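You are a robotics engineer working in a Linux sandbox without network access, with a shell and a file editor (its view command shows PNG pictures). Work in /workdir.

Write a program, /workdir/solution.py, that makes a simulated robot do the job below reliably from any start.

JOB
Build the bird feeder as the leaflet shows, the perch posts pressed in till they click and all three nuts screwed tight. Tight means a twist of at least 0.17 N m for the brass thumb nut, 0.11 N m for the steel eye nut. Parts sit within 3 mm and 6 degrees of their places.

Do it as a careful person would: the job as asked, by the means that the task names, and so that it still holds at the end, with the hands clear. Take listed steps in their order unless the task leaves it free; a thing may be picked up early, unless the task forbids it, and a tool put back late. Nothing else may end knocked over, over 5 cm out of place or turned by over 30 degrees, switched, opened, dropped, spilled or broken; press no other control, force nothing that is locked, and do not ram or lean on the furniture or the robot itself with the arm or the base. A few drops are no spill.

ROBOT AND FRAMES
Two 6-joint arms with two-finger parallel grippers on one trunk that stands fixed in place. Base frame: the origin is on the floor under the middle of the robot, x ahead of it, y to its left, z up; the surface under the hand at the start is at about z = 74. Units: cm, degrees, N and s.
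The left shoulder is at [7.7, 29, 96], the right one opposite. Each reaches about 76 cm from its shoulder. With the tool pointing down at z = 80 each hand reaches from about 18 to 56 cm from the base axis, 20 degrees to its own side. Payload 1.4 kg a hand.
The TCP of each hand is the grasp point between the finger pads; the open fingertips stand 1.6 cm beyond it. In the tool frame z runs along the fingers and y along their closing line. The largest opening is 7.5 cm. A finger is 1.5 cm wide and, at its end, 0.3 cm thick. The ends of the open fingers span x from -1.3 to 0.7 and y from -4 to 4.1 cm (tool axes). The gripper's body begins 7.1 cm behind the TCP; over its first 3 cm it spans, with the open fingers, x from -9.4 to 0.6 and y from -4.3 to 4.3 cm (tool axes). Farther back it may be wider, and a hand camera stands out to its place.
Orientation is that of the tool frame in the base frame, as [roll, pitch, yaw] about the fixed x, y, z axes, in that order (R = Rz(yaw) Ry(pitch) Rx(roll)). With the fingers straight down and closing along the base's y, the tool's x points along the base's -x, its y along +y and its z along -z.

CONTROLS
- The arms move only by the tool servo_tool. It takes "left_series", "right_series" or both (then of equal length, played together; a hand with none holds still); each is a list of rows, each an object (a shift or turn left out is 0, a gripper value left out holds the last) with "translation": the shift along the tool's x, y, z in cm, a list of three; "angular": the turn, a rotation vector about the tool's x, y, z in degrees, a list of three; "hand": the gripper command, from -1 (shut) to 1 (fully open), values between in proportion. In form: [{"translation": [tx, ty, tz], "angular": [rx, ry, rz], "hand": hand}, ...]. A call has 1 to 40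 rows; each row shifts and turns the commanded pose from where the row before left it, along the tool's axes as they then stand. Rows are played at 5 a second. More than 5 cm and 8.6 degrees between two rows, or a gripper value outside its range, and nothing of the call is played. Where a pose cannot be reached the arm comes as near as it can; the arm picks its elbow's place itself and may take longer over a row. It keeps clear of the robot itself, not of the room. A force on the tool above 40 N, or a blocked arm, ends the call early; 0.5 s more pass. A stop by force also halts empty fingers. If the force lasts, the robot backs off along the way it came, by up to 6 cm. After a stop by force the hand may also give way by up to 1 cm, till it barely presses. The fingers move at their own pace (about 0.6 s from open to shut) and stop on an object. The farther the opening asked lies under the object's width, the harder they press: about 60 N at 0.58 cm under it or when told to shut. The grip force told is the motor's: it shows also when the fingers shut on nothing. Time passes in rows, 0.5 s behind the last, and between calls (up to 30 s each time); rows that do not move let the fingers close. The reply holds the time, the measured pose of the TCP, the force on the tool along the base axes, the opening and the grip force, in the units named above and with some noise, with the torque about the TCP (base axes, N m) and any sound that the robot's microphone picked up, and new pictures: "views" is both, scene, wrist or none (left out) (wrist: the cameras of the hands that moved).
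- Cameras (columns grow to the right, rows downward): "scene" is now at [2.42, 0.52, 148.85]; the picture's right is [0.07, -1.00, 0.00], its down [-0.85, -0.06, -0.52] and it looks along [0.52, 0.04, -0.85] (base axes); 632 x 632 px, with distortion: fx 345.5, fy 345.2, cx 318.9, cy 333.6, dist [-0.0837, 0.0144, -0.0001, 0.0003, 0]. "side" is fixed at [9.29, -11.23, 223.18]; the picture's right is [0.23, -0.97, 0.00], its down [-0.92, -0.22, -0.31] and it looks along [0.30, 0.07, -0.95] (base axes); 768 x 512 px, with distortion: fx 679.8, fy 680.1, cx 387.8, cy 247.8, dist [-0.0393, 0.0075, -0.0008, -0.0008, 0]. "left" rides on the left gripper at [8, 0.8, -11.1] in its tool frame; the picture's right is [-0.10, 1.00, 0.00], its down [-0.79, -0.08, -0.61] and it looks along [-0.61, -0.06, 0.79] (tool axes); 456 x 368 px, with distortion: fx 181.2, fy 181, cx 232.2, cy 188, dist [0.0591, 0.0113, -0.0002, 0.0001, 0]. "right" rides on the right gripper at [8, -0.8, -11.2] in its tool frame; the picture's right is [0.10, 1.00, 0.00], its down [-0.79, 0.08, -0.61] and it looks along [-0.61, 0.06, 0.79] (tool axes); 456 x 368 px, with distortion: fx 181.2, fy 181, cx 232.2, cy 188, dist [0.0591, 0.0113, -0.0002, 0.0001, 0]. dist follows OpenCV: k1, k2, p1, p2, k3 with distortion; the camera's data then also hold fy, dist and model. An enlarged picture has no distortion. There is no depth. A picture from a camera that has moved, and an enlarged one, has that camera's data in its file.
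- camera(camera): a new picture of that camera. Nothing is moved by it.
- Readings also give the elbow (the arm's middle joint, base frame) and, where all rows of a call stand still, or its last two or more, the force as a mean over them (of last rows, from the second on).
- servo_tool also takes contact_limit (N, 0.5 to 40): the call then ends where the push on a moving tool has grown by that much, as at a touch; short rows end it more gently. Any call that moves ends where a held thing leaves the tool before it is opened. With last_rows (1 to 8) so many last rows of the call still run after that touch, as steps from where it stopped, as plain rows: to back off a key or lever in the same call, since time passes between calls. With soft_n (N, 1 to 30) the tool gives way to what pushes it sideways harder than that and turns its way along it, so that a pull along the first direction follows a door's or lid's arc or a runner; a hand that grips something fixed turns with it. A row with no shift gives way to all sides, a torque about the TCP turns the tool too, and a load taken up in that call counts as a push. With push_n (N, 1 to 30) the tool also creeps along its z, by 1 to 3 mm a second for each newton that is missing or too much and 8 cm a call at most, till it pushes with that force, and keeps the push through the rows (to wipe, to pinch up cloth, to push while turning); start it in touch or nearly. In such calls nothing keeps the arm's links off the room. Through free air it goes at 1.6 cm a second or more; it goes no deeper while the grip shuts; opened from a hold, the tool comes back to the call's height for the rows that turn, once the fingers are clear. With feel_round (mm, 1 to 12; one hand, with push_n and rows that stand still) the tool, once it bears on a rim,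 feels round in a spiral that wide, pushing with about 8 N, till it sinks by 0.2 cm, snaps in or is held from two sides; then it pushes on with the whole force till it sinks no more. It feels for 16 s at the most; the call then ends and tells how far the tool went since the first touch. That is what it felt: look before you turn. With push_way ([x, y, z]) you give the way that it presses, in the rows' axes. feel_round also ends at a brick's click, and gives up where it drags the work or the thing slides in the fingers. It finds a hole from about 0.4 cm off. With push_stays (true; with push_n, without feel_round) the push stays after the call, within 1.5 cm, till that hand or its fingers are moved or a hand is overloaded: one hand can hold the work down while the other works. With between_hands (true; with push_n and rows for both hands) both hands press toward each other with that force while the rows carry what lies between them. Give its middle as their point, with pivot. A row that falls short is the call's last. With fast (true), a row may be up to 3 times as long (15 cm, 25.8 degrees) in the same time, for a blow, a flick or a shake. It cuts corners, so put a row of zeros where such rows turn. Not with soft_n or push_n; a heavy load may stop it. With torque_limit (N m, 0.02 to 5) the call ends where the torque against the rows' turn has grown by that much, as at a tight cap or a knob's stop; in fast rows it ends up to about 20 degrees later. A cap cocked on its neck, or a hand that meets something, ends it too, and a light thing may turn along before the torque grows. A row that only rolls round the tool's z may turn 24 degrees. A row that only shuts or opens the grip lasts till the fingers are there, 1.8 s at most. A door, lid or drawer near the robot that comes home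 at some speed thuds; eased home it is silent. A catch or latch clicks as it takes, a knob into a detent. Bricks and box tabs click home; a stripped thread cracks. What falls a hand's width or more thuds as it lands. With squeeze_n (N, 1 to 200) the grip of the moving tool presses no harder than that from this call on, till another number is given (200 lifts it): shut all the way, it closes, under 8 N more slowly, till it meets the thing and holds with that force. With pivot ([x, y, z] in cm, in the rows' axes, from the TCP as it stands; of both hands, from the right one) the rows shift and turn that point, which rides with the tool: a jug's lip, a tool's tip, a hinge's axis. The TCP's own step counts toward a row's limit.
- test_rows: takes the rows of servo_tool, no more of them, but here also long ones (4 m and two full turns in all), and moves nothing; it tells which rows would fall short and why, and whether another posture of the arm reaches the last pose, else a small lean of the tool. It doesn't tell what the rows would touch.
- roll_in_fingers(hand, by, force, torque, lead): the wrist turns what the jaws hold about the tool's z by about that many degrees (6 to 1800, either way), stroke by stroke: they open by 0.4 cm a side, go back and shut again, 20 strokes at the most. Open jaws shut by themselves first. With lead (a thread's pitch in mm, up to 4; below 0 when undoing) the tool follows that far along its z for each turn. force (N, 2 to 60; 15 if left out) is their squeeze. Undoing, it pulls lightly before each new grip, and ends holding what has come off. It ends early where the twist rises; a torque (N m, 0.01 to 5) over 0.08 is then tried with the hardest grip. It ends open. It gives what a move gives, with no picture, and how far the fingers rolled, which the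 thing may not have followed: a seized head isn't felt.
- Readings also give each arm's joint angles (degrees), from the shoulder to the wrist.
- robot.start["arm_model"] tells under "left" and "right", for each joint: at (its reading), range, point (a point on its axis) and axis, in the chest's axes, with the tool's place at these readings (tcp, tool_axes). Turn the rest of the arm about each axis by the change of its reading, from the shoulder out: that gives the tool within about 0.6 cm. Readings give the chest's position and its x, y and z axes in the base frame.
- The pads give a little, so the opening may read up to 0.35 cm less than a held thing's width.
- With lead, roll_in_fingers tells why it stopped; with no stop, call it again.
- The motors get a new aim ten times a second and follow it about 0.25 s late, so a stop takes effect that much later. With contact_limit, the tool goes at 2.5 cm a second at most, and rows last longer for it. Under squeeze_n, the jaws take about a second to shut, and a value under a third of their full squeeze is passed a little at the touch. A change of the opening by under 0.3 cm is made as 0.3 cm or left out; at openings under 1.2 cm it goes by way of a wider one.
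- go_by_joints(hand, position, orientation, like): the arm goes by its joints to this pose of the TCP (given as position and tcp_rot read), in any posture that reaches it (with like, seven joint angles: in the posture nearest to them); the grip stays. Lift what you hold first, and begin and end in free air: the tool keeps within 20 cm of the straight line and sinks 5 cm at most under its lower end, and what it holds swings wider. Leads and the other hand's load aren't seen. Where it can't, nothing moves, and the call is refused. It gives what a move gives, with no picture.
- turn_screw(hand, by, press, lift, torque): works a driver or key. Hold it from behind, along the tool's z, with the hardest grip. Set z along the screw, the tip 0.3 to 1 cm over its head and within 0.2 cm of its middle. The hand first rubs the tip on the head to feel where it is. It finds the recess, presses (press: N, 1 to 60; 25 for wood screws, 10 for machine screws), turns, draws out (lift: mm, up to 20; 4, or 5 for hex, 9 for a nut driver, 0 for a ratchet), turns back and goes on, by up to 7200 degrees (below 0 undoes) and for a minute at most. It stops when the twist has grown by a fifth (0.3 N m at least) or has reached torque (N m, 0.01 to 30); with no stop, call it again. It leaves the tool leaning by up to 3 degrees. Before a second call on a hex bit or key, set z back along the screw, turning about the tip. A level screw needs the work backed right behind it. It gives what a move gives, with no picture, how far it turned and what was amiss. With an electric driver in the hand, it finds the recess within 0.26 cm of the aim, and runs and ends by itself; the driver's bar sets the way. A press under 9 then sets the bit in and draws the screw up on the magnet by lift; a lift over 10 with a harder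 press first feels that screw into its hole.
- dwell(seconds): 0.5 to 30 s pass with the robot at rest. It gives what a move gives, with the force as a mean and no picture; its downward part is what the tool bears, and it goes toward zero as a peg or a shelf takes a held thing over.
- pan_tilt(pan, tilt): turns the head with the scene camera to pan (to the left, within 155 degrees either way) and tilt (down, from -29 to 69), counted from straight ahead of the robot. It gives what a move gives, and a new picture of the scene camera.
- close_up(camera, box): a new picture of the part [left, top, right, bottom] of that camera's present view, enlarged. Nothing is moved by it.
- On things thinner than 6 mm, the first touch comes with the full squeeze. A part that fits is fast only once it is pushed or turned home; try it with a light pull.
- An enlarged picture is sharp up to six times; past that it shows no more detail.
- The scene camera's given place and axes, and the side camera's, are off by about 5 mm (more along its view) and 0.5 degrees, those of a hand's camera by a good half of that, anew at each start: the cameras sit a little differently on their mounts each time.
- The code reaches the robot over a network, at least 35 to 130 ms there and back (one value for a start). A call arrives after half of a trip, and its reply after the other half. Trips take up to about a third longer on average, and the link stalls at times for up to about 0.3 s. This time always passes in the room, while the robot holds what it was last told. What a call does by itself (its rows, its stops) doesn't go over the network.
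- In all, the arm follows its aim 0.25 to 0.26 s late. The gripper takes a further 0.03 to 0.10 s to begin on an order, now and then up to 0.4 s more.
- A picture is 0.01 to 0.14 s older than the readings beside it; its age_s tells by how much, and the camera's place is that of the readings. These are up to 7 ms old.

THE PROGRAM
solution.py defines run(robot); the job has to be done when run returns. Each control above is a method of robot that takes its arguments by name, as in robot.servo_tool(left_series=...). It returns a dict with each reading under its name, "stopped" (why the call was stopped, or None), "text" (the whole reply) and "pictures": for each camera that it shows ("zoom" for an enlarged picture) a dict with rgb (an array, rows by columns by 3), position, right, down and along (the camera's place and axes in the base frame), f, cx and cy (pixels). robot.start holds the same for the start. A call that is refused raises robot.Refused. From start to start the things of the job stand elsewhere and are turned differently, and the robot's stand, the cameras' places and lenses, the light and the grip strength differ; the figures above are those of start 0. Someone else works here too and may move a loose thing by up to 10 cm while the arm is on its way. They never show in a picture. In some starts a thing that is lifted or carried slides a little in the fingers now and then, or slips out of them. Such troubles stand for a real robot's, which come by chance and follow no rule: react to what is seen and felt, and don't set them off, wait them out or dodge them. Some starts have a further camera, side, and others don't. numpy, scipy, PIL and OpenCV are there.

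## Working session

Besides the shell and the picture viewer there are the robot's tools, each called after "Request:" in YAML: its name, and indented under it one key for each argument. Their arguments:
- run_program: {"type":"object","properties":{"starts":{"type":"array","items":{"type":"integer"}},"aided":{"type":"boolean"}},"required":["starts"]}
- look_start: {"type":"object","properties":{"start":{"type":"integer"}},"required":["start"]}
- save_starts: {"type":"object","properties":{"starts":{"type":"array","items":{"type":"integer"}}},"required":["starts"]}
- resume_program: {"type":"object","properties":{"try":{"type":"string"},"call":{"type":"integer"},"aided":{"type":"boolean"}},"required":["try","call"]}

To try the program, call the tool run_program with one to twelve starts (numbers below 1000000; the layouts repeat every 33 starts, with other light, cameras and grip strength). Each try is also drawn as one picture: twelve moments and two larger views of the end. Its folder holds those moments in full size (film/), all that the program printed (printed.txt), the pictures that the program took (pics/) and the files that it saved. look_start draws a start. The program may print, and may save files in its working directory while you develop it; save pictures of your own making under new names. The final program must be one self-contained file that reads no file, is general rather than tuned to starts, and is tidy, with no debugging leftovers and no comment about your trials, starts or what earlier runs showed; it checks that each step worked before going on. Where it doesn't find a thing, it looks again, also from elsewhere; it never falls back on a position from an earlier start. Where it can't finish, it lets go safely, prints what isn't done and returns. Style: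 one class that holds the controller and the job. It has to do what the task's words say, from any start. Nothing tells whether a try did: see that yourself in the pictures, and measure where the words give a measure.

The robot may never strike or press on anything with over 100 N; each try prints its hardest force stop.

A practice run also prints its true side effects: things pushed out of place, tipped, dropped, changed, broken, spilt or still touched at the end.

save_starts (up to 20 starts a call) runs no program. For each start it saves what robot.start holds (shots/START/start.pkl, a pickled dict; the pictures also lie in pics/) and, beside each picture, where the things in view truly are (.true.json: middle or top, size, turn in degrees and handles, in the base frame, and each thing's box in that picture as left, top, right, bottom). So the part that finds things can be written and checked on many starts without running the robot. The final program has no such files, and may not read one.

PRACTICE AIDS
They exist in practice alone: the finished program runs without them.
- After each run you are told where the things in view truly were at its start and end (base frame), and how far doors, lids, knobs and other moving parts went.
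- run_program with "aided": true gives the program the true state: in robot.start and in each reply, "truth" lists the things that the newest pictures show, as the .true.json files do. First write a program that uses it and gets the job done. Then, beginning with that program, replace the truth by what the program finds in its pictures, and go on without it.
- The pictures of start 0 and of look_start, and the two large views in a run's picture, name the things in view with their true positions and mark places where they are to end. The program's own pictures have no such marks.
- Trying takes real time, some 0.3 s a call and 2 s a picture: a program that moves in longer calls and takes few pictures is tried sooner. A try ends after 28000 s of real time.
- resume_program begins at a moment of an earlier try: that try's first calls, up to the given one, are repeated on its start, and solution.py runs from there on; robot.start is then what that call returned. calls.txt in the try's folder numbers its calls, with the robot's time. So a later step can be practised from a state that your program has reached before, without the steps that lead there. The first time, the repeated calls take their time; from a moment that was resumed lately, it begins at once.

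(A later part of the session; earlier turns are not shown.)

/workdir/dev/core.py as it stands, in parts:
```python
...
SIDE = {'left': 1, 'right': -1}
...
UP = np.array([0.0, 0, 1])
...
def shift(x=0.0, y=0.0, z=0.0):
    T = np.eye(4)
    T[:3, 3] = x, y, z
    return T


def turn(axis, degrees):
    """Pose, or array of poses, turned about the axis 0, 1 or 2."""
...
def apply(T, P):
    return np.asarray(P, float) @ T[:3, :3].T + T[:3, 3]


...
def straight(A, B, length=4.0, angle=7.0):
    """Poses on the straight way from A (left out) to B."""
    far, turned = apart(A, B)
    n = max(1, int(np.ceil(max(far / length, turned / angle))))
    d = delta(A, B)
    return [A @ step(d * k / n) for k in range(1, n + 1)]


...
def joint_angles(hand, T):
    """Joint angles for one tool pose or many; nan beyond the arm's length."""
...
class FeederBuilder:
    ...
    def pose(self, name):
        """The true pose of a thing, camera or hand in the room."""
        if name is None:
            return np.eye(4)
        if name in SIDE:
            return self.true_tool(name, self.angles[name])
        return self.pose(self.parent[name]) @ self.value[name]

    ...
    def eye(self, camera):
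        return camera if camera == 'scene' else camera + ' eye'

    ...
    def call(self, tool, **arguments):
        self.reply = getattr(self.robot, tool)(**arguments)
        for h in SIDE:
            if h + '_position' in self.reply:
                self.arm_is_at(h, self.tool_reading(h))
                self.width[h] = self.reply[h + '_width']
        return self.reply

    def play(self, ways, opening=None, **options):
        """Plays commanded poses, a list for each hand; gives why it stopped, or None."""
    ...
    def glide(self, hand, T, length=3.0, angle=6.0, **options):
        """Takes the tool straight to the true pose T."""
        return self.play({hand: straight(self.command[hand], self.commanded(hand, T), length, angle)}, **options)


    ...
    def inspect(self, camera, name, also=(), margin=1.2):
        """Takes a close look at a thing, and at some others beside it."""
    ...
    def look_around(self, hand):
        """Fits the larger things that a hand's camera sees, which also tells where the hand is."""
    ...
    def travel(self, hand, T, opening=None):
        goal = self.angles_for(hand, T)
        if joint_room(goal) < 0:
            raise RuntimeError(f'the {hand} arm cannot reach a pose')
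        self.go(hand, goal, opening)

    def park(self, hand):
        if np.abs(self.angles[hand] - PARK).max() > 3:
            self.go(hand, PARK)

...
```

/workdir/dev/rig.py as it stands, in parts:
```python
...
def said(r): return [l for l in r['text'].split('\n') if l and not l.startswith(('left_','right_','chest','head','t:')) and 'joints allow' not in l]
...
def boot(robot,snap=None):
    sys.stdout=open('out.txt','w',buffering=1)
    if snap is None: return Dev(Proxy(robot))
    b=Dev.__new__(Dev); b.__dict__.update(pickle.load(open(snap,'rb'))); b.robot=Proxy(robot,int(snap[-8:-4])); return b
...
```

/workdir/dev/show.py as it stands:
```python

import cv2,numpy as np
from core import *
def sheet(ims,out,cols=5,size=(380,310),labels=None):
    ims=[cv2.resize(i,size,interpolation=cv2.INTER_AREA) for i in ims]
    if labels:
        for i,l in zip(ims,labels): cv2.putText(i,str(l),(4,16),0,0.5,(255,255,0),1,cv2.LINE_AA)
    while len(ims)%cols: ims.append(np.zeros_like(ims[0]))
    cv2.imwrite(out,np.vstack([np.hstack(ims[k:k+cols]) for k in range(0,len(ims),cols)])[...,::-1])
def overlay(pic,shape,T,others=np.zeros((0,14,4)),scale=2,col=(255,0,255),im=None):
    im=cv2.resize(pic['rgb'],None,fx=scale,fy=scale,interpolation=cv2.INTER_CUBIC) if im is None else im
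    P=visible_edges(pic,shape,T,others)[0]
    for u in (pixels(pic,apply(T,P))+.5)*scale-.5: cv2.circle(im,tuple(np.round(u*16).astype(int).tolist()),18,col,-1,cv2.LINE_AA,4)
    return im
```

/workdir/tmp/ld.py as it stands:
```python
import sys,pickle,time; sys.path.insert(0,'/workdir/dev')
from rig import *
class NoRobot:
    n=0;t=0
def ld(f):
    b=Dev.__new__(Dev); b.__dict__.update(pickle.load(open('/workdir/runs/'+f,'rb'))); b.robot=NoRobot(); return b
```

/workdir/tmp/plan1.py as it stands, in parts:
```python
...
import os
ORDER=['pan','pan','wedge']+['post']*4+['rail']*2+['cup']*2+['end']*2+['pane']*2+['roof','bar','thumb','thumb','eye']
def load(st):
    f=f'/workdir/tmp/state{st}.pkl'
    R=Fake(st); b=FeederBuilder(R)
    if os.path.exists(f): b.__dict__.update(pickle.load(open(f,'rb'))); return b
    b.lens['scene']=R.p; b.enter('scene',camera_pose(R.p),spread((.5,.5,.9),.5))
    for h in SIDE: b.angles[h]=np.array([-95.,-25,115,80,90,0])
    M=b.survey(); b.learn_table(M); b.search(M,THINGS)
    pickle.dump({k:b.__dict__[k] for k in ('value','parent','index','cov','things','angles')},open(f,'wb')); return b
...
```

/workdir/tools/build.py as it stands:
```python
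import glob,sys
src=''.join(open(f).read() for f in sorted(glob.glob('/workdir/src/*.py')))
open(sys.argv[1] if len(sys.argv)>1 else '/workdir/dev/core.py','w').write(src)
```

```bash
cd /workdir; cat > solution.py <<'E'
import sys; sys.path.insert(0,'/workdir/dev')
from rig import *
def run(robot):
    b=boot(robot); L=[]
    def rec(tag): L.append(dict(tag=tag,t=b.reply['t'],cmd=dict(b.command),rd=dict(b.reading),F={h:b.reply[h+'_force'] for h in SIDE},q={h:b.reply[h+'_joint angles'] for h in SIDE}))
    try:
        T={h:shift(46,14*s,101)@turn(1,165) for h,s in SIDE.items()}
        T={h:shift(42,16*s,97)@turn(1,175) for h,s in SIDE.items()}
        b.play({h:straight(b.command[h],T[h]) for h in SIDE}); rec('go')
        for k in range(3): b.call('dwell',seconds=0.5); rec('dwell')
        rng=np.random.default_rng(1)
        def mv(d,tag,n=1):
            b.play({h:[shift(*(np.array(d)*[1,s,1]*(k+1)/n))@b.command[h] for k in range(n)] for h,s in SIDE.items()}); rec(tag)
        for ax in range(3):
            e=np.eye(3)[ax]
            for size in (0.05,0.05,0.05,0.05,0.1,0.1,-0.05,-0.05,-0.05,-0.05,-0.1,-0.1,0.3,-0.3,2,-2):
                mv(e*size,'%d %.2f'%(ax,size))
                if abs(size)>0.2:
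                    b.call('dwell',seconds=0.5); rec('dwell'); b.call('dwell',seconds=1.5); rec('dwell')
            mv(e*2,'%d slow 2'%ax,10); mv(e*0,'still'); mv(-e*2,'%d slow -2'%ax,10); mv(e*0,'still')
    except Exception: print(traceback.format_exc())
    pickle.dump(L,open('L.pkl','wb'))
E
python3 tools/build.py
```

```text
(no output)
```

Request:
run_program:
  starts: [8,1]

```text
start 8: the program ran to its end; ended at 101 s after 88 calls; force stops 0; side effects: none; picture: runs/012_start8/film.png
truly, at the start (base frame, cm): feeder floor middle [42.5, 3.3, 82.5], turned -92.0 degrees; seed wedge middle [28.0, 10.3, 75.8], turned -86.0 degrees; steel seed pan middle [28.4, -21.2, 74.9], turned -83.0 degrees; blue water cup middle [62.6, -37.9, 75.5], turned -53.0 degrees; perch rail middle [33.9, 35.2, 74.5], turned -88.0 degrees; hopper end middle [51.8, -17.8, 80.8], turned -91.0 degrees; clear hopper pane middle [48.9, -28.4, 78.4], turned -91.0 degrees; steel seed pan middle [47.9, -48.7, 74.9], turned -139.0 degrees; blue water cup middle [35.8, -30.5, 75.5], turned 6.0 degrees; perch rail middle [38.7, 34.5, 74.5], turned -90.0 degrees; hopper end middle [51.5, -39.0, 80.8], turned 89.0 degrees; clear hopper pane middle [54.5, -28.5, 78.4], turned -91.0 degrees; green feeder roof middle [53.0, 30.3, 76.7], turned -171.0 degrees; hanger bar middle [26.4, 31.6, 74.8], turned -103.0 degrees; green perch post middle [29.8, -36.0, 74.8], turned 13.0 degrees; green perch post middle [28.0, -1.5, 74.8], turned 91.0 degrees
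truly, at the end (base frame, cm): feeder floor middle [42.5, 3.3, 82.5], turned -92.0 degrees; seed wedge middle [28.0, 10.3, 75.8], turned -86.0 degrees; steel seed pan middle [28.4, -21.2, 74.9], turned -83.0 degrees; blue water cup middle [62.6, -37.9, 75.5], turned -53.0 degrees; perch rail middle [33.9, 35.2, 74.5], turned -88.0 degrees; hopper end middle [51.8, -17.8, 80.8], turned -91.0 degrees; clear hopper pane middle [48.9, -28.4, 78.4], turned -91.0 degrees; steel seed pan middle [47.9, -48.7, 74.9], turned -139.0 degrees; blue water cup middle [35.8, -30.5, 75.5], turned 6.0 degrees; perch rail middle [38.7, 34.5, 74.5], turned -90.0 degrees; hopper end middle [51.5, -39.0, 80.8], turned 89.0 degrees; clear hopper pane middle [54.5, -28.5, 78.4], turned -91.0 degrees; green feeder roof middle [53.0, 30.3, 76.7], turned -171.0 degrees; hanger bar middle [26.4, 31.6, 74.8], turned -103.0 degrees; green perch post middle [29.8, -36.0, 74.8], turned 13.0 degrees; green perch post middle [28.0, -1.5, 74.8], turned 91.0 degrees

start 1: the program ran to its end; ended at 99 s after 88 calls; force stops 0; side effects: none; picture: runs/012_start1/film.png
truly, at the start (base frame, cm): feeder floor middle [37.6, 0.6, 82.5], turned -91.0 degrees; seed wedge middle [17.8, 12.9, 75.8], turned -93.0 degrees; steel seed pan middle [22.5, -10.3, 74.9], turned -100.0 degrees; blue water cup middle [30.8, -48.1, 75.5], turned 59.0 degrees; perch rail middle [29.7, 31.5, 74.5], turned -92.0 degrees; hopper end middle [47.1, -22.7, 80.8], turned -89.0 degrees; clear hopper pane middle [44.4, -33.3, 78.4], turned -89.0 degrees; steel seed pan middle [24.1, -24.0, 74.9], turned -71.0 degrees; blue water cup middle [27.8, -39.6, 75.5], turned 51.0 degrees; perch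 rail middle [38.3, 34.6, 74.5], turned -98.0 degrees; hopper end middle [47.4, -43.9, 80.8], turned 91.0 degrees; clear hopper pane middle [50.0, -33.3, 78.4], turned -89.0 degrees; green feeder roof middle [60.7, 27.7, 76.7], turned 68.0 degrees; hanger bar middle [24.1, 23.0, 74.8], turned -96.0 degrees; green perch post middle [56.0, -6.4, 74.8], turned 33.0 degrees; green perch post middle [19.1, -47.4, 74.8], turned 57.0 degrees
truly, at the end (base frame, cm): feeder floor middle [37.6, 0.6, 82.5], turned -91.0 degrees; seed wedge middle [17.8, 12.9, 75.8], turned -93.0 degrees; steel seed pan middle [22.5, -10.3, 74.9], turned -100.0 degrees; blue water cup middle [30.8, -48.1, 75.5], turned 59.0 degrees; perch rail middle [29.7, 31.5, 74.5], turned -92.0 degrees; hopper end middle [47.1, -22.7, 80.8], turned -89.0 degrees; clear hopper pane middle [44.4, -33.3, 78.4], turned -89.0 degrees; steel seed pan middle [24.1, -24.0, 74.9], turned -71.0 degrees; blue water cup middle [27.8, -39.6, 75.5], turned 51.0 degrees; perch rail middle [38.3, 34.6, 74.5], turned -98.0 degrees; hopper end middle [47.4, -43.9, 80.8], turned 91.0 degrees; clear hopper pane middle [50.0, -33.3, 78.4], turned -89.0 degrees; green feeder roof middle [60.7, 27.7, 76.7], turned 68.0 degrees; hanger bar middle [24.1, 23.0, 74.8], turned -96.0 degrees; green perch post middle [56.0, -6.4, 74.8], turned 33.0 degrees; green perch post middle [19.1, -47.4, 74.8], turned 57.0 degrees
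```

```bash
cd /workdir; cat > tmp/t.py <<'E'
from ld import *
import matplotlib
E
python3 -c "import matplotlib" ; cat > tmp/t.py <<'E'
from ld import *
np.set_printoptions(formatter={'float':lambda v:'%5.2f'%v})
L=pickle.load(open('../runs/012_start8/L.pkl','rb'))
for r in L[:58]:
    s='%-9s'%r['tag']
    for h in SIDE:
        e=r['rd'][h][:3,3]-r['cmd'][h][:3,3]; dq=joint_angles(h,r['rd'][h])-joint_angles(h,r['cmd'][h])
        s+=' | %s q%s'%(e,dq)
    print(s)
E
cd tmp; python3 t.py
```

```text
go        | [-0.21 -0.11 -0.13] q[ 0.30 -0.40  0.91 -0.42  0.24  0.60] | [-0.12  0.26 -0.19] q[ 0.45 -0.31  0.90 -0.77  0.07  0.04]
dwell     | [-0.21 -0.12 -0.13] q[ 0.31 -0.39  0.90 -0.42  0.24  0.61] | [-0.12  0.28 -0.18] q[ 0.44 -0.33  0.90 -0.79 -0.02  0.03]
dwell     | [-0.21 -0.12 -0.13] q[ 0.31 -0.39  0.90 -0.42  0.24  0.61] | [-0.11  0.28 -0.18] q[ 0.43 -0.30  0.86 -0.78 -0.02  0.03]
dwell     | [-0.21 -0.12 -0.13] q[ 0.31 -0.39  0.90 -0.42  0.24  0.61] | [-0.11  0.28 -0.18] q[ 0.43 -0.30  0.86 -0.78 -0.02  0.03]
0 0.05    | [-0.15 -0.16 -0.12] q[ 0.35 -0.30  0.73 -0.43  0.28  0.65] | [-0.07  0.28 -0.16] q[ 0.41 -0.20  0.66 -0.68 -0.03  0.01]
0 0.05    | [-0.10 -0.17 -0.09] q[ 0.31 -0.20  0.50 -0.35  0.17  0.50] | [-0.04  0.29 -0.13] q[ 0.43 -0.21  0.60 -0.70  0.01  0.02]
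0 0.05    | [-0.12 -0.17 -0.09] q[ 0.35 -0.21  0.52 -0.32  0.27  0.55] | [-0.05  0.21 -0.08] q[ 0.31 -0.20  0.47 -0.50 -0.03 -0.00]
0 0.05    | [-0.01 -0.10 -0.06] q[ 0.17 -0.03  0.17 -0.19  0.16  0.37] | [-0.01  0.24 -0.04] q[ 0.33 -0.17  0.33 -0.47  0.02  0.12]
0 0.10    | [ 0.00 -0.10 -0.01] q[ 0.17  0.01 -0.01 -0.05  0.16  0.36] | [-0.01  0.24 -0.03] q[ 0.32 -0.06  0.14 -0.30 -0.02  0.11]
0 0.10    | [-0.08 -0.13  0.03] q[ 0.28 -0.11  0.09  0.01  0.26  0.48] | [-0.02  0.27 -0.01] q[ 0.36 -0.05  0.08 -0.25 -0.01  0.15]
0 -0.05   | [-0.04 -0.10  0.04] q[ 0.22 -0.03 -0.05  0.07  0.26  0.42] | [ 0.01  0.18 -0.08] q[ 0.25  0.07  0.07 -0.23  0.04  0.05]
0 -0.05   | [ 0.00 -0.10  0.03] q[ 0.21  0.07 -0.19  0.10  0.26  0.40] | [ 0.04  0.17 -0.09] q[ 0.23  0.13 -0.01 -0.21  0.04  0.03]
0 -0.05   | [ 0.05 -0.10  0.03] q[ 0.18  0.20 -0.39  0.18  0.25  0.38] | [-0.04  0.12 -0.14] q[ 0.21  0.12  0.14 -0.13  0.06  0.02]
0 -0.05   | [ 0.10 -0.10  0.03] q[ 0.16  0.33 -0.59  0.25  0.25  0.36] | [ 0.02  0.12 -0.06] q[ 0.16  0.15 -0.10 -0.05 -0.00 -0.04]
0 -0.10   | [-0.04 -0.09 -0.13] q[ 0.21  0.27 -0.10  0.14  0.25  0.41] | [-0.05  0.09 -0.14] q[ 0.14  0.03  0.28 -0.22 -0.04 -0.06]
0 -0.10   | [-0.03 -0.00 -0.05] q[ 0.10  0.13 -0.07  0.15  0.27  0.31] | [ 0.00  0.09 -0.07] q[ 0.13  0.07  0.05 -0.12 -0.01 -0.07]
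0 0.30    | [ 0.05 -0.01  0.05] q[ 0.06  0.12 -0.31  0.17  0.25  0.36] | [ 0.05  0.11 -0.03] q[ 0.16  0.01  0.03 -0.23  0.06 -0.05]
dwell     | [ 0.05 -0.00  0.05] q[ 0.05  0.11 -0.29  0.17  0.25  0.34] | [ 0.05  0.11 -0.03] q[ 0.16  0.01  0.03 -0.23  0.06 -0.05]
dwell     | [ 0.06 -0.00  0.05] q[ 0.04  0.13 -0.33  0.18  0.25  0.34] | [ 0.06  0.11 -0.03] q[ 0.15  0.04 -0.01 -0.22  0.06 -0.05]
0 -0.30   | [ 0.04 -0.00 -0.11] q[ 0.06  0.40 -0.35  0.25  0.23  0.17] | [ 0.02  0.03 -0.08] q[ 0.09  0.11  0.02 -0.10  0.08 -0.21]
dwell     | [ 0.03 -0.01 -0.09] q[ 0.09  0.28 -0.22  0.14  0.26  0.20] | [ 0.01  0.05 -0.08] q[ 0.08  0.06  0.09 -0.16 -0.02 -0.22]
dwell     | [ 0.03 -0.01 -0.09] q[ 0.09  0.28 -0.22  0.14  0.26  0.20] | [ 0.00  0.05 -0.08] q[ 0.12  0.07  0.07 -0.11  0.08 -0.18]
0 2.00    | [-0.07 -0.04 -0.05] q[ 0.18 -0.07  0.22 -0.05  0.31  0.38] | [-0.05  0.10 -0.02] q[ 0.17 -0.17  0.31 -0.24  0.03 -0.03]
dwell     | [-0.02 -0.03 -0.03] q[ 0.12 -0.09  0.20 -0.13  0.25  0.32] | [-0.02  0.11  0.00] q[ 0.18 -0.19  0.28 -0.29  0.07  0.07]
dwell     | [-0.03 -0.04 -0.02] q[ 0.14 -0.10  0.20 -0.12  0.25  0.33] | [-0.02  0.11  0.00] q[ 0.18 -0.19  0.28 -0.29  0.07  0.07]
0 -2.00   | [ 0.06 -0.02 -0.09] q[ 0.10  0.37 -0.36  0.19  0.26  0.10] | [ 0.04  0.02 -0.07] q[ 0.07  0.15 -0.07 -0.05  0.07 -0.23]
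dwell     | [ 0.04 -0.03 -0.11] q[ 0.11  0.43 -0.40  0.26  0.22  0.11] | [ 0.04  0.01 -0.03] q[-0.02  0.21 -0.25  0.13 -0.04 -0.02]
dwell     | [ 0.03 -0.03 -0.11] q[ 0.11  0.40 -0.36  0.25  0.22  0.12] | [ 0.04  0.01 -0.03] q[-0.02  0.21 -0.25  0.13 -0.04 -0.02]
0 slow 2  | [ 0.03 -0.04  0.10] q[ 0.10  0.13 -0.46  0.31  0.26  0.40] | [ 0.00  0.07 -0.05] q[ 0.08 -0.09  0.25 -0.24  0.06  0.38]
still     | [ 0.03 -0.04  0.10] q[ 0.10  0.13 -0.46  0.31  0.26  0.40] | [ 0.01  0.07 -0.03] q[ 0.08 -0.05  0.14 -0.17  0.06  0.37]
0 slow -2 | [-0.01  0.01 -0.08] q[ 0.08  0.27 -0.22  0.24  0.22  0.09] | [ 0.05 -0.01 -0.04] q[-0.03  0.36 -0.45  0.31  0.02 -0.02]
still     | [-0.01  0.01 -0.10] q[ 0.08  0.27 -0.17  0.19  0.22  0.09] | [ 0.05 -0.01 -0.04] q[-0.03  0.36 -0.45  0.31  0.02 -0.02]
1 0.05    | [-0.04  0.05 -0.07] q[ 0.03  0.16 -0.07  0.20  0.23  0.14] | [ 0.02 -0.00 -0.07] q[ 0.00  0.28 -0.26  0.20  0.03  0.01]
1 0.05    | [-0.04 -0.00 -0.08] q[ 0.10  0.20 -0.11  0.21  0.23  0.21] | [ 0.00 -0.00 -0.05] q[ 0.00  0.23 -0.23  0.22  0.04  0.11]
1 0.05    | [-0.06 -0.07 -0.13] q[ 0.20  0.20  0.00  0.09  0.24  0.31] | [-0.05 -0.03 -0.08] q[-0.02  0.07  0.10  0.06  0.04  0.19]
1 0.05    | [-0.07 -0.04 -0.09] q[ 0.17  0.05  0.14  0.02  0.28  0.38] | [ 0.01 -0.00 -0.03] q[-0.02  0.01  0.05 -0.06  0.01  0.18]
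1 0.10    | [-0.02 -0.07 -0.08] q[ 0.19  0.21 -0.13  0.13  0.28  0.39] | [ 0.10  0.03  0.02] q[-0.01  0.17 -0.32  0.06  0.05  0.19]
1 0.10    | [ 0.05 -0.05 -0.08] q[ 0.14  0.25 -0.21  0.07  0.32  0.44] | [ 0.01  0.06 -0.02] q[ 0.04  0.17 -0.21  0.14 -0.01  0.34]
1 -0.05   | [ 0.05 -0.03 -0.07] q[ 0.07  0.20 -0.15  0.03  0.22  0.37] | [ 0.01  0.01 -0.03] q[-0.03  0.12 -0.11  0.09 -0.01  0.28]
1 -0.05   | [ 0.05  0.02 -0.07] q[ 0.01  0.16 -0.08  0.00  0.21  0.31] | [-0.01  0.01 -0.05] q[-0.01  0.07  0.02  0.01 -0.02  0.19]
1 -0.05   | [ 0.03  0.02 -0.06] q[ 0.02  0.11 -0.04 -0.00  0.21  0.22] | [-0.01 -0.04 -0.05] q[-0.07  0.02  0.09 -0.01 -0.02  0.13]
1 -0.05   | [ 0.03  0.07 -0.06] q[-0.04  0.06  0.04 -0.03  0.20  0.16] | [-0.02 -0.02 -0.11] q[-0.04  0.00  0.26 -0.16 -0.03  0.07]
1 -0.10   | [ 0.06  0.04  0.07] q[ 0.00  0.10 -0.33  0.20  0.23  0.10] | [ 0.12 -0.03  0.05] q[-0.09  0.18 -0.41  0.13  0.03  0.01]
1 -0.10   | [ 0.02  0.01  0.06] q[ 0.07  0.03 -0.20  0.14  0.23  0.07] | [ 0.10 -0.02 -0.02] q[-0.06  0.12 -0.15 -0.06  0.03 -0.06]
1 0.30    | [-0.02 -0.02 -0.06] q[ 0.11  0.27 -0.27  0.29  0.24  0.32] | [ 0.03  0.07 -0.04] q[ 0.05  0.23 -0.25  0.12 -0.01  0.25]
dwell     | [-0.03 -0.01 -0.07] q[ 0.10  0.23 -0.19  0.25  0.24  0.31] | [ 0.03  0.07 -0.05] q[ 0.05  0.23 -0.22  0.10 -0.01  0.25]
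dwell     | [-0.03 -0.01 -0.07] q[ 0.10  0.23 -0.19  0.25  0.24  0.31] | [ 0.03  0.07 -0.05] q[ 0.05  0.23 -0.22  0.10 -0.01  0.25]
1 -0.30   | [-0.03  0.10 -0.02] q[-0.05 -0.10  0.20 -0.03  0.19  0.05] | [ 0.00  0.05  0.01] q[ 0.06  0.05 -0.09  0.05  0.01  0.16]
dwell     | [-0.03  0.05 -0.03] q[ 0.02 -0.05  0.15 -0.03  0.19  0.03] | [ 0.02  0.02  0.06] q[-0.01 -0.06 -0.05 -0.01 -0.05  0.08]
dwell     | [-0.03  0.04 -0.03] q[ 0.04 -0.04  0.14 -0.02  0.19  0.04] | [ 0.02  0.04  0.05] q[ 0.01 -0.05 -0.05 -0.03 -0.05  0.11]
1 2.00    | [-0.09 -0.06 -0.06] q[ 0.24  0.04  0.09  0.11  0.40  0.55] | [-0.08  0.10 -0.02] q[ 0.21  0.04 -0.00  0.13  0.20  0.52]
dwell     | [-0.09 -0.02 -0.04] q[ 0.19  0.01  0.08  0.14  0.39  0.49] | [-0.14  0.12 -0.11] q[ 0.25 -0.01  0.29 -0.01  0.18  0.56]
dwell     | [-0.09 -0.02 -0.04] q[ 0.19  0.01  0.08  0.14  0.39  0.49] | [-0.14  0.12 -0.10] q[ 0.25 -0.01  0.26  0.01  0.18  0.56]
1 -2.00   | [ 0.08 -0.01 -0.02] q[ 0.06  0.18 -0.24  0.04  0.23  0.06] | [-0.07 -0.03  0.00] q[ 0.01 -0.31  0.47 -0.25  0.03  0.00]
dwell     | [ 0.08 -0.02 -0.01] q[ 0.08  0.19 -0.28  0.07  0.23  0.08] | [-0.08 -0.02 -0.01] q[-0.01 -0.37  0.59 -0.34 -0.06 -0.02]
dwell     | [ 0.09 -0.02 -0.01] q[ 0.07  0.22 -0.32  0.08  0.23  0.07] | [-0.08 -0.02 -0.02] q[ 0.03 -0.33  0.55 -0.31  0.04  0.02]
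1 slow 2  | [ 0.01 -0.12 -0.03] q[ 0.28  0.34 -0.45  0.34  0.40  0.58] | [-0.06  0.01 -0.05] q[ 0.08  0.01  0.11  0.05  0.19  0.39]
still     | [ 0.01 -0.12 -0.03] q[ 0.28  0.34 -0.45  0.34  0.40  0.58] | [-0.06  0.01 -0.05] q[ 0.08  0.01  0.11  0.05  0.19  0.39]Traceback (most recent call last):
  File "<string>", line 1, in <module>
    import matplotlib
ModuleNotFoundError: No module named 'matplotlib'
```

```bash
cd /workdir; sed -i "s/ORDER=\['pan','pan','wedge'\]/ORDER=['wedge','pan','pan']/" tmp/plan1.py; cd tmp; (timeout 560 python3 plan1.py 8 1 2 3 7 > p1.txt 2>&1 &) ; timeout 560 python3 plan1.py 0 4 5 6 9 > p2.txt 2>&1; sleep 5; cat p1.txt p2.txt | sed 's/ ([0-9.]*s)//g'
```

```text
8 [43.  4.] wedge l 2.0 lean +0 | pan r 1.2 lean +10 | pan r 2.0 lean +25 | post l 2.0 lean -45 | via r [ 31. -25.] 2.8 | post r 2.0 lean +55 | post NONE [61. -6.] | post NONE [ 64. -20.] | rail l 1.0 lean +0 | rail l 1.2 lean +15 | cup r 0.7 lean +5 | via r [28.  0.] 0.7 | cup l 0.2 lean -0 | end r 0.6 lean +29 | end r 1.8 lean +49 | pane r 0.4 lean +20 | pane r 1.3 lean +40 | roof l 1.1 lean +15 | bar l 1.3 lean +15 | thumb r 0.8 lean -10 | via r [28.  0.] 1.3 | thumb l 0.7 lean +0 | eye NONE [ 35. -20.]
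1 [38.  1.] pan r 1.5 lean +10 | pan r 4.8 lean +35 | via r [ 29. -28.] 2.8 | post l 2.1 lean -45 | via r [ 25. -17.] 3.2 | post r 2.1 lean +55 | via r [ 25. -17.] 3.1 | post r 2.1 lean +55 | rail l 1.0 lean -0 | rail l 1.0 lean +5 | cup r 0.2 lean -0 | end r 0.5 lean +25 | end r 1.1 lean +45 | pane r 0.3 lean +15 | pane r 0.4 lean +20 | roof l 1.7 lean +35 | bar l 1.3 lean +10 | thumb r 0.6 lean -0 | eye NONE [ 69. -34.]
2 [42. 15.] wedge l 2.0 lean -0 | pan l 1.3 lean +10 | pan r 1.3 lean +20 | post l 2.3 lean -50 | via r [31. -9.] 2.8 | post r 2.0 lean +55 | post NONE [60.  0.] | post NONE [60. -6.] | rail l 0.9 lean -0 | rail l 1.0 lean +5 | cup r 0.3 lean +5 | via r [ 32. -11.] 0.3 | cup l 0.2 lean -0 | end r 1.1 lean +45 | end l 3.2 lean +55 | pane r 2.5 lean +45 | pane r 3.2 lean +60 | roof l 1.2 lean +20 | via r [28.  0.] 1.3 | thumb l 0.6 lean +0 | via l [30. -7.] 2.2 | thumb l 0.7 lean -5 | eye NONE [ 31. -37.]
3 [37. -2.] via l [55. 13.] 6.6 | wedge l 2.1 lean +20 | pan NONE [20. -9.] | pan NONE [ 20. -23.] | post r 3.5 lean -50 | post NONE [ 66. -25.] | rail l 1.0 lean +5 | cup r 0.2 lean +0 | cup r 0.5 lean -21 | end r 0.4 lean +19 | end r 0.8 lean +34 | pane r 0.3 lean +15 | pane r 0.3 lean +15 | roof l 1.1 lean +15 | bar l 1.6 lean +15 | thumb r 0.6 lean +0 | thumb r 1.0 lean +15 | eye NONE [ 52. -19.]
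7 [37.  5.] wedge NONE [20. 11.] | pan r 1.3 lean +20 | pan NONE [21. -3.] | post r 3.3 lean -40 | post l 3.4 lean -50 | rail l 1.0 lean -0 | rail l 1.1 lean -5 | cup r 0.2 lean -0 | end r 0.6 lean +30 | end r 1.5 lean +55 | pane r 0.3 lean +15 | pane r 0.5 lean +25 | roof l 0.9 lean +5 | bar NONE [19. 34.] | thumb r 0.6 lean +0 | via r [ 27. -17.] 1.3 | thumb l 0.7 lean -5 | eye NONE [ 37. -50.]
0 [53. 11.] wedge l 2.2 lean +20 | pan l 1.2 lean +10 | via r [35.  7.] 4.5 | pan l 4.2 lean -30 | post l 0.4 lean -0 | via r [34.  2.] 3.8 | post l 2.0 lean +54 | post NONE [ 66. -23.] | post NONE [67.  5.] | rail l 1.2 lean +0 | rail NONE [43. 40.] | cup r 1.5 lean +40 | via r [34.  0.] 0.3 | cup l 0.2 lean -0 | end r 1.8 lean +54 | end l 2.2 lean +54 | pane r 1.9 lean +55 | pane NONE [ 60. -22.] | roof l 3.6 lean +40 | bar l 3.3 lean -20 | thumb l 0.9 lean +14 | thumb NONE [ 34. -39.] | eye NONE [ 40. -31.]
4 [49.  6.] wedge l 2.0 lean +10 | pan l 1.4 lean +25 | pan l 1.5 lean +25 | post r 2.0 lean +54 | post r 2.1 lean -45 | post NONE [68.  7.] | post NONE [ 73. -18.] | rail l 1.1 lean +10 | rail l 1.5 lean -25 | cup r 0.6 lean +10 | cup l 1.3 lean +50 | end r 0.8 lean +29 | end l 2.5 lean +64 | pane r 1.9 lean +40 | pane NONE [ 60. -26.] | roof NONE [60. 38.] | bar l 1.8 lean -15 | via r [32. -8.] 1.4 | thumb l 0.8 lean -10 | thumb NONE [ 74. -27.] | eye NONE [ 61. -46.]
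5 [47.  6.] wedge l 2.0 lean +10 | pan l 1.2 lean +10 | via r [32. 11.] 1.6 | pan l 1.3 lean +20 | via r [33. -9.] 2.8 | post r 2.0 lean +54 | via r [33. -9.] 3.8 | post r 2.0 lean +54 | via r [31. -2.] 3.1 | post l 2.0 lean -45 | post NONE [ 65. -46.] | rail l 1.0 lean +5 | rail l 1.2 lean -15 | cup r 0.2 lean -0 | cup l 0.2 lean -5 | end r 0.7 lean +35 | end r 2.9 lean +65 | pane r 1.2 lean +35 | pane NONE [ 60. -28.] | roof l 1.4 lean -25 | bar l 1.4 lean -15 | thumb r 1.5 lean -15 | thumb NONE [61.  3.] | eye NONE [ 77. -16.]
6 [53.  3.] wedge NONE [38. 16.] | pan r 1.3 lean +20 | pan r 3.5 lean -30 | post r 2.0 lean +55 | post r 2.1 lean -50 | via r [ 36. -11.] 3.1 | post r 2.3 lean +55 | via l [38. 18.] 2.9 | post l 2.0 lean +55 | rail l 1.3 lean +0 | rail NONE [54. 32.] | cup r 0.2 lean +5 | via r [37.  8.] 0.3 | cup l 0.2 lean -0 | end r 0.9 lean +40 | via r [37.  0.] 1.5 | end l 0.7 lean +35 | pane NONE [ 62. -28.] | pane NONE [ 68. -28.] | roof NONE [71. 41.] | bar l 2.4 lean -20 | via r [ 37. -15.] 2.9 | thumb l 2.2 lean -15 | thumb NONE [ 46. -40.] | eye NONE [67. -5.]
9 [48. 10.] wedge l 2.0 lean +10 | pan l 1.2 lean +10 | pan l 1.2 lean +10 | post r 2.0 lean -45 | post l 2.1 lean -50 | post NONE [67. -9.] | via r [ 29. -23.] 3.1 | post l 2.3 lean +50 | rail l 1.0 lean +0 | rail l 1.1 lean -10 | cup l 1.0 lean +40 | cup r 1.1 lean +10 | end r 1.0 lean +34 | end l 1.8 lean +49 | pane r 2.6 lean +45 | pane NONE [ 59. -22.] | roof l 1.5 lean +30 | bar l 1.4 lean +20 | via r [32.  0.] 1.4 | thumb l 0.8 lean +9 | thumb NONE [63.  7.] | eye NONE [ 41. -37.]
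```

```bash
cd /workdir; python3 - <<'E'
import json,numpy as np
d=json.load(open('tmp/truth20.json'))
print(type(d), list(d.keys())[:3] if isinstance(d,dict) else d[0])
for s,v in d.items():
    L=v if isinstance(v,list) else list(v.values())
    out=[]
    for t in L:
        if not isinstance(t,dict): print(t); break
        m=t.get('middle') or t.get('top'); n=t['name'].split()[-1]
        r=min(np.hypot(m[0]-6,m[1]-30*k) for k in(1,-1))
        if r>54 or m[0]<24 or n=='floor': out.append('%s(%.0f,%.0f r%.0f)'%(n,m[0],m[1],r))
    print(s,len(L),' '.join(out))
E
ls shots/12/pics
```

```text
<class 'dict'> ['0', '1', '2']
000_left.json
000_left.png
000_left.true.json
000_right.json
000_right.png
000_right.true.json
000_scene.json
000_scene.png
000_scene.true.json
000_side.json
000_side.png
000_side.true.jsonTraceback (most recent call last):
  File "<stdin>", line 10, in <module>
  File "<stdin>", line 10, in <genexpr>
TypeError: 'NoneType' object is not subscriptable
```

```bash
cd /workdir; python3 - <<'E'
import json,numpy as np
d=json.load(open('tmp/truth20.json'))
for s,v in d.items():
    L=v if isinstance(v,list) else list(v.values())
    out=[]
    for t in L:
        m=t.get('middle') or t.get('top') or t.get('middle_cm') or next((x for x in t.values() if isinstance(x,list) and len(x)==3),None); n=t['name'].split()[-1]
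        r=min(np.hypot(m[0]-6,m[1]-30*k) for k in(1,-1))
        if r>54 or m[0]<24 or n=='floor': out.append('%s(%.0f,%.0f r%.0f)'%(n,m[0],m[1],r))
    print(s,len(L),' '.join(out))
E
```

```text
0 16 floor(54,11 r51) pane(60,-22 r55) roof(69,42 r64) post(68,3 r67)
1 16 floor(38,1 r43) wedge(18,13 r21) pan(22,-10 r26) roof(61,28 r55) post(56,-6 r55) post(19,-47 r22)
2 16 floor(43,15 r40) post(60,-2 r61)
3 16 floor(38,-2 r43) wedge(23,7 r29) pan(21,-9 r26) pan(20,-23 r16) cup(21,-36 r16) rail(20,28 r14) post(68,-26 r62)
4 16 floor(48,6 r49) pane(60,-26 r54) roof(60,38 r55) post(66,5 r65)
5 16 floor(48,6 r48) pane(60,-29 r55) roof(60,44 r56) post(67,-11 r64)
6 16 floor(53,3 r54) end(65,-18 r60) pane(62,-29 r56) end(66,-40 r60) pane(68,-29 r62) roof(72,41 r67)
7 16 floor(37,6 r40) wedge(21,12 r23) pan(22,-2 r32) cup(20,-38 r16) bar(20,35 r15) post(58,-46 r54)
8 16 floor(42,3 r45) cup(63,-38 r57)
9 16 floor(49,10 r47) pane(59,-21 r54) roof(64,45 r60) post(66,-8 r64)
10 16 floor(42,2 r46) pan(24,-3 r32) post(20,-35 r15)
11 16 floor(44,-1 r48)
12 16 floor(67,10 r64) end(69,-11 r65) pane(66,-22 r61) end(69,-32 r63) pane(72,-22 r66) roof(64,47 r61) post(79,-39 r74)
13 16 floor(47,-0 r51) cup(68,-41 r63) cup(22,-43 r21) roof(67,36 r61) post(22,-32 r16)
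14 16 floor(49,2 r52) end(59,-18 r55) pane(61,-29 r55) roof(60,38 r55) post(67,0 r68)
15 16 floor(50,4 r51) roof(60,40 r55) post(73,-30 r67)
16 16 floor(46,3 r48)
17 16 floor(47,0 r51) post(22,-6 r29) post(69,-39 r64)
18 16 floor(43,-2 r46) post(23,-34 r17)
19 16 floor(49,4 r50) roof(60,40 r55) post(68,-27 r62) post(64,-6 r62)
```

View /workdir/shots/12/pics/000_side.png

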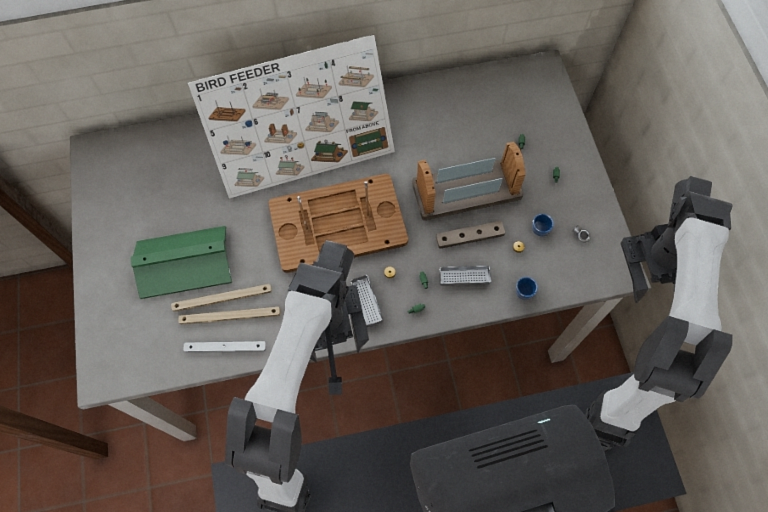

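```bash
cd /workdir
cat > solution.py <<'E'
import sys; sys.path.insert(0,'/workdir/dev')
from rig import *
def run(robot):
    b=boot(robot,'/workdir/runs/011_start8/snap0047.pkl')
    def drag(h,name,T,d,force,w):
        b.travel(h,shift(0,0,4)@T,w); b.look_around(h); b.inspect(h,name); P=b.pose(name)
        b.glide(h,shift(0,0,0.8)@T)
        print(b.glide(h,shift(0,0,-1)@T,0.15,contact_limit=4), b.pose(h)[:3,3]-T[:3,3])
        way=T[:3,:3].T@-UP
        A=b.command[h]
        print(b.play({h:[A,A]+straight(A,shift(*d)@A,0.4)},push_n=force,push_way=way.tolist()),said(b.reply),b.pose(h)[:3,3]-T[:3,3],b.reply[h+'_force'])
        b.command[h]=b.reading[h]
        b.glide(h,shift(0,0,4)@b.pose(h)); b.park(h)
    try:
        drag('left','floor',b.pose('floor')@shift(0,-8.2,1.7+1.6)@turn(2,90)@turn(1,180),(6.5,0,0),12,4)
        R=b.pose('roof'); p=apply(R,(0,0,5.5))
        drag('left','roof',shift(*p)@turn(2,8)@turn(1,135)@shift(-0.6,0,-1.6),(-3,0,0),5,1.3)
        R=b.pose('wedge'); p=apply(R,(0,0,3.6))
        drag('left','wedge',shift(*p)@turn(1,180)@shift(0,0,-1.6),(3,0,0),4,4)
        R=b.pose('rack'); p=apply(R,(0,-4.6,2))
        print(p)
    except Exception: print(traceback.format_exc())
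E
python3 - <<'E'
import sys; sys.path.insert(0,'tmp')
from ld import *
b=ld('011_start8/snap0047.pkl')
print(b.pose('floor')@shift(0,-8.2,1.7+1.6)@turn(2,90)@turn(1,180))
E
```

```text
[[-1.    0.03 -0.01 34.49]
 [ 0.03  1.   -0.    3.64]
 [ 0.01 -0.   -1.   77.38]
 [ 0.    0.    0.    1.  ]]
```

Request:
resume_program:
  try: "011_start8"
  call: 47

```text
start 8: the program ran to its end; ended at 99 s after 30 calls; force stops 0; side effects: none; picture: runs/013_start8/film.png
truly, at the start (base frame, cm): feeder floor middle [42.5, 3.3, 82.5], turned -92.0 degrees; seed wedge middle [28.0, 10.3, 75.8], turned -86.0 degrees; steel seed pan middle [28.4, -21.2, 74.9], turned -83.0 degrees; blue water cup middle [62.6, -37.9, 75.5], turned -53.0 degrees; perch rail middle [33.9, 35.2, 74.5], turned -88.0 degrees; hopper end middle [51.8, -17.8, 80.8], turned -91.0 degrees; clear hopper pane middle [48.9, -28.4, 78.4], turned -91.0 degrees; steel seed pan middle [47.9, -48.7, 74.9], turned -139.0 degrees; blue water cup middle [35.8, -30.5, 75.5], turned 6.0 degrees; perch rail middle [38.7, 34.5, 74.5], turned -90.0 degrees; hopper end middle [51.5, -39.0, 80.8], turned 89.0 degrees; clear hopper pane middle [54.5, -28.5, 78.4], turned -91.0 degrees; green feeder roof middle [53.0, 30.3, 76.7], turned -171.0 degrees; hanger bar middle [26.4, 31.6, 74.8], turned -103.0 degrees; green perch post middle [29.8, -36.0, 74.8], turned 13.0 degrees; green perch post middle [28.0, -1.5, 74.8], turned 91.0 degrees
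truly, at the end (base frame, cm): feeder floor middle [42.8, 3.2, 82.5], turned -92.0 degrees; seed wedge middle [30.5, 10.3, 75.8], turned -90.0 degrees; steel seed pan middle [28.4, -21.2, 74.9], turned -83.0 degrees; blue water cup middle [62.6, -37.9, 75.5], turned -53.0 degrees; perch rail middle [33.9, 35.2, 74.5], turned -88.0 degrees; hopper end middle [51.8, -17.8, 80.8], turned -91.0 degrees; clear hopper pane middle [48.9, -28.4, 78.4], turned -91.0 degrees; steel seed pan middle [47.9, -48.7, 74.9], turned -139.0 degrees; blue water cup middle [35.8, -30.5, 75.5], turned 6.0 degrees; perch rail middle [38.7, 34.5, 74.5], turned -90.0 degrees; hopper end middle [51.5, -39.0, 80.8], turned 89.0 degrees; clear hopper pane middle [54.5, -28.5, 78.4], turned -91.0 degrees; green feeder roof middle [53.0, 30.3, 76.7], turned -171.0 degrees; hanger bar middle [26.4, 31.6, 74.8], turned -103.0 degrees; green perch post middle [29.8, -36.0, 74.8], turned 13.0 degrees; green perch post middle [28.0, -1.5, 74.8], turned 91.0 degrees
```

```bash
cd /workdir; grep -v '^   \[' runs/013_start8/out.txt; cat runs/013_start8/moves.txt
```

```text
stopped in row 8 (left hand): the force on the tool changed by as much as was asked; the commanded pose now lies on the row's line, as far along as the tool got [0.05 0.05 0.13]
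None [] [ 4.41  0.36 -0.83] [-6.5, 2.3, 7.8]
None [ 2.14 -0.13 -0.05]
None [] [ 0.5  -0.07 -0.13] [0.2, 0.2, 5.3]
None [-1.99  0.05 -0.35]
None [] [ 0.19 -0.03 -1.81] [-3.7, -0.4, 5.1]
[ 47.22 -28.3   75.98]
49 42.0 servo_tool {} rows[30] l p[34.02, 3.71, 81.03] F[-1.0, 0.4, 0.0] M[-0.02, 0.0, -0.01] w4.0 f0.0
52 43.2 servo_tool {} rows[1] l p[34.01, 3.42, 78.19] F[-1.3, 2.4, 1.0] M[0.03, 0.02, -0.03] w4.0 f0.0
53 45.4 servo_tool {'contact_limit': 4} rows[13] l p[34.15, 3.46, 77.52] F[-0.7, 0.8, 0.2] M[-0.04, 0.0, 0.02] w4.0 f0.0
    stopped in row 8 (left hand): the force on the tool changed by as much as was asked; the commanded pose now lies on the row's line, as far along as the tool got
54 49.8 servo_tool {'push_n': 12, 'push_way': [-0.006861231106975594, 0.0006187257465639941, 0.9999762700615188]} rows[19] l p[38.54, 3.73, 76.66] F[-6.5, 2.3, 7.8] M[-0.17, 0.04, -0.06] w4.0 f0.1
55 50.8 servo_tool {} rows[2] l p[40.09, 3.37, 79.76] F[1.9, -0.6, -0.2] M[-0.01, 0.0, -0.01] w4.0 f0.0
57 64.3 servo_tool {} rows[26] l p[-4.73, 49.25, 83.73] F[-0.5, 0.8, -1.1] M[0.01, -0.01, -0.03] w4.0 f0.0
59 69.1 servo_tool {} rows[19] l p[53.28, 30.09, 85.01] F[-1.3, 0.5, 0.6] M[-0.01, 0.01, 0.0] w1.29 f0.1
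62 70.4 servo_tool {} rows[2] l p[53.45, 30.18, 81.9] F[-0.7, -0.9, 0.7] M[0.01, 0.04, 0.0] w1.29 f0.1
63 73.6 servo_tool {'contact_limit': 4} rows[13] l p[54.58, 30.08, 80.89] F[0.8, 0.5, 2.9] M[0.02, 0.0, -0.02] w1.29 f0.0
64 76.1 servo_tool {'push_n': 5, 'push_way': [0.7071067811865476, 0.0, 0.7071067811865475]} rows[10] l p[52.88, 30.13, 80.74] F[0.2, 0.2, 5.3] M[0.06, -0.05, 0.0] w1.29 f0.1
65 77.1 servo_tool {} rows[2] l p[51.43, 30.18, 82.68] F[-0.2, 0.8, -0.8] M[0.05, -0.07, -0.03] w1.29 f0.1
67 81.7 servo_tool {} rows[19] l p[-6.25, 50.19, 93.1] F[-0.3, -0.4, 0.2] M[-0.04, -0.02, -0.02] w1.29 f0.0
69 86.3 servo_tool {} rows[19] l p[26.19, 10.26, 83.8] F[0.9, -0.5, -0.7] M[-0.03, -0.04, 0.05] w4.0 f0.0
72 87.7 servo_tool {} rows[2] l p[26.04, 10.18, 80.68] F[0.2, -0.3, 0.1] M[0.02, 0.03, 0.0] w4.0 f0.1
73 90.8 servo_tool {'contact_limit': 4} rows[13] l p[25.78, 10.27, 78.8] F[-0.1, 0.0, 0.7] M[0.03, -0.02, 0.01] w4.0 f0.2
74 93.4 servo_tool {'push_n': 4, 'push_way': [1.2246467991473532e-16, 0.0, 1.0]} rows[10] l p[27.96, 10.19, 77.35] F[-3.7, -0.4, 5.1] M[0.11, -0.15, 0.01] w4.0 f0.1
75 94.4 servo_tool {} rows[2] l p[28.42, 10.15, 81.02] F[1.1, -1.4, -0.6] M[0.01, -0.03, 0.0] w4.0 f0.0
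77 99.3 servo_tool {} rows[20] l p[-5.05, 50.34, 87.85] F[0.7, -1.0, -0.5] M[-0.02, -0.05, 0.03] w4.0 f0.0
```

```bash
cd /workdir; head -3 runs/013_start8/calls.txt; tail -3 runs/013_start8/calls.txt; cat dev/show.py; cat runs/013_start8/printed.txt | head
```

```text
1 4.0 s servo_tool
2 5.1 s pan_tilt
3 5.1 s close_up
75 94.4 s servo_tool
76 94.8 s test_rows
77 99.3 s servo_tool

import cv2,numpy as np
from core import *
def sheet(ims,out,cols=5,size=(380,310),labels=None):
    ims=[cv2.resize(i,size,interpolation=cv2.INTER_AREA) for i in ims]
    if labels:
        for i,l in zip(ims,labels): cv2.putText(i,str(l),(4,16),0,0.5,(255,255,0),1,cv2.LINE_AA)
    while len(ims)%cols: ims.append(np.zeros_like(ims[0]))
    cv2.imwrite(out,np.vstack([np.hstack(ims[k:k+cols]) for k in range(0,len(ims),cols)])[...,::-1])
def overlay(pic,shape,T,others=np.zeros((0,14,4)),scale=2,col=(255,0,255),im=None):
    im=cv2.resize(pic['rgb'],None,fx=scale,fy=scale,interpolation=cv2.INTER_CUBIC) if im is None else im
    P=visible_edges(pic,shape,T,others)[0]
    for u in (pixels(pic,apply(T,P))+.5)*scale-.5: cv2.circle(im,tuple(np.round(u*16).astype(int).tolist()),18,col,-1,cv2.LINE_AA,4)
    return im
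```

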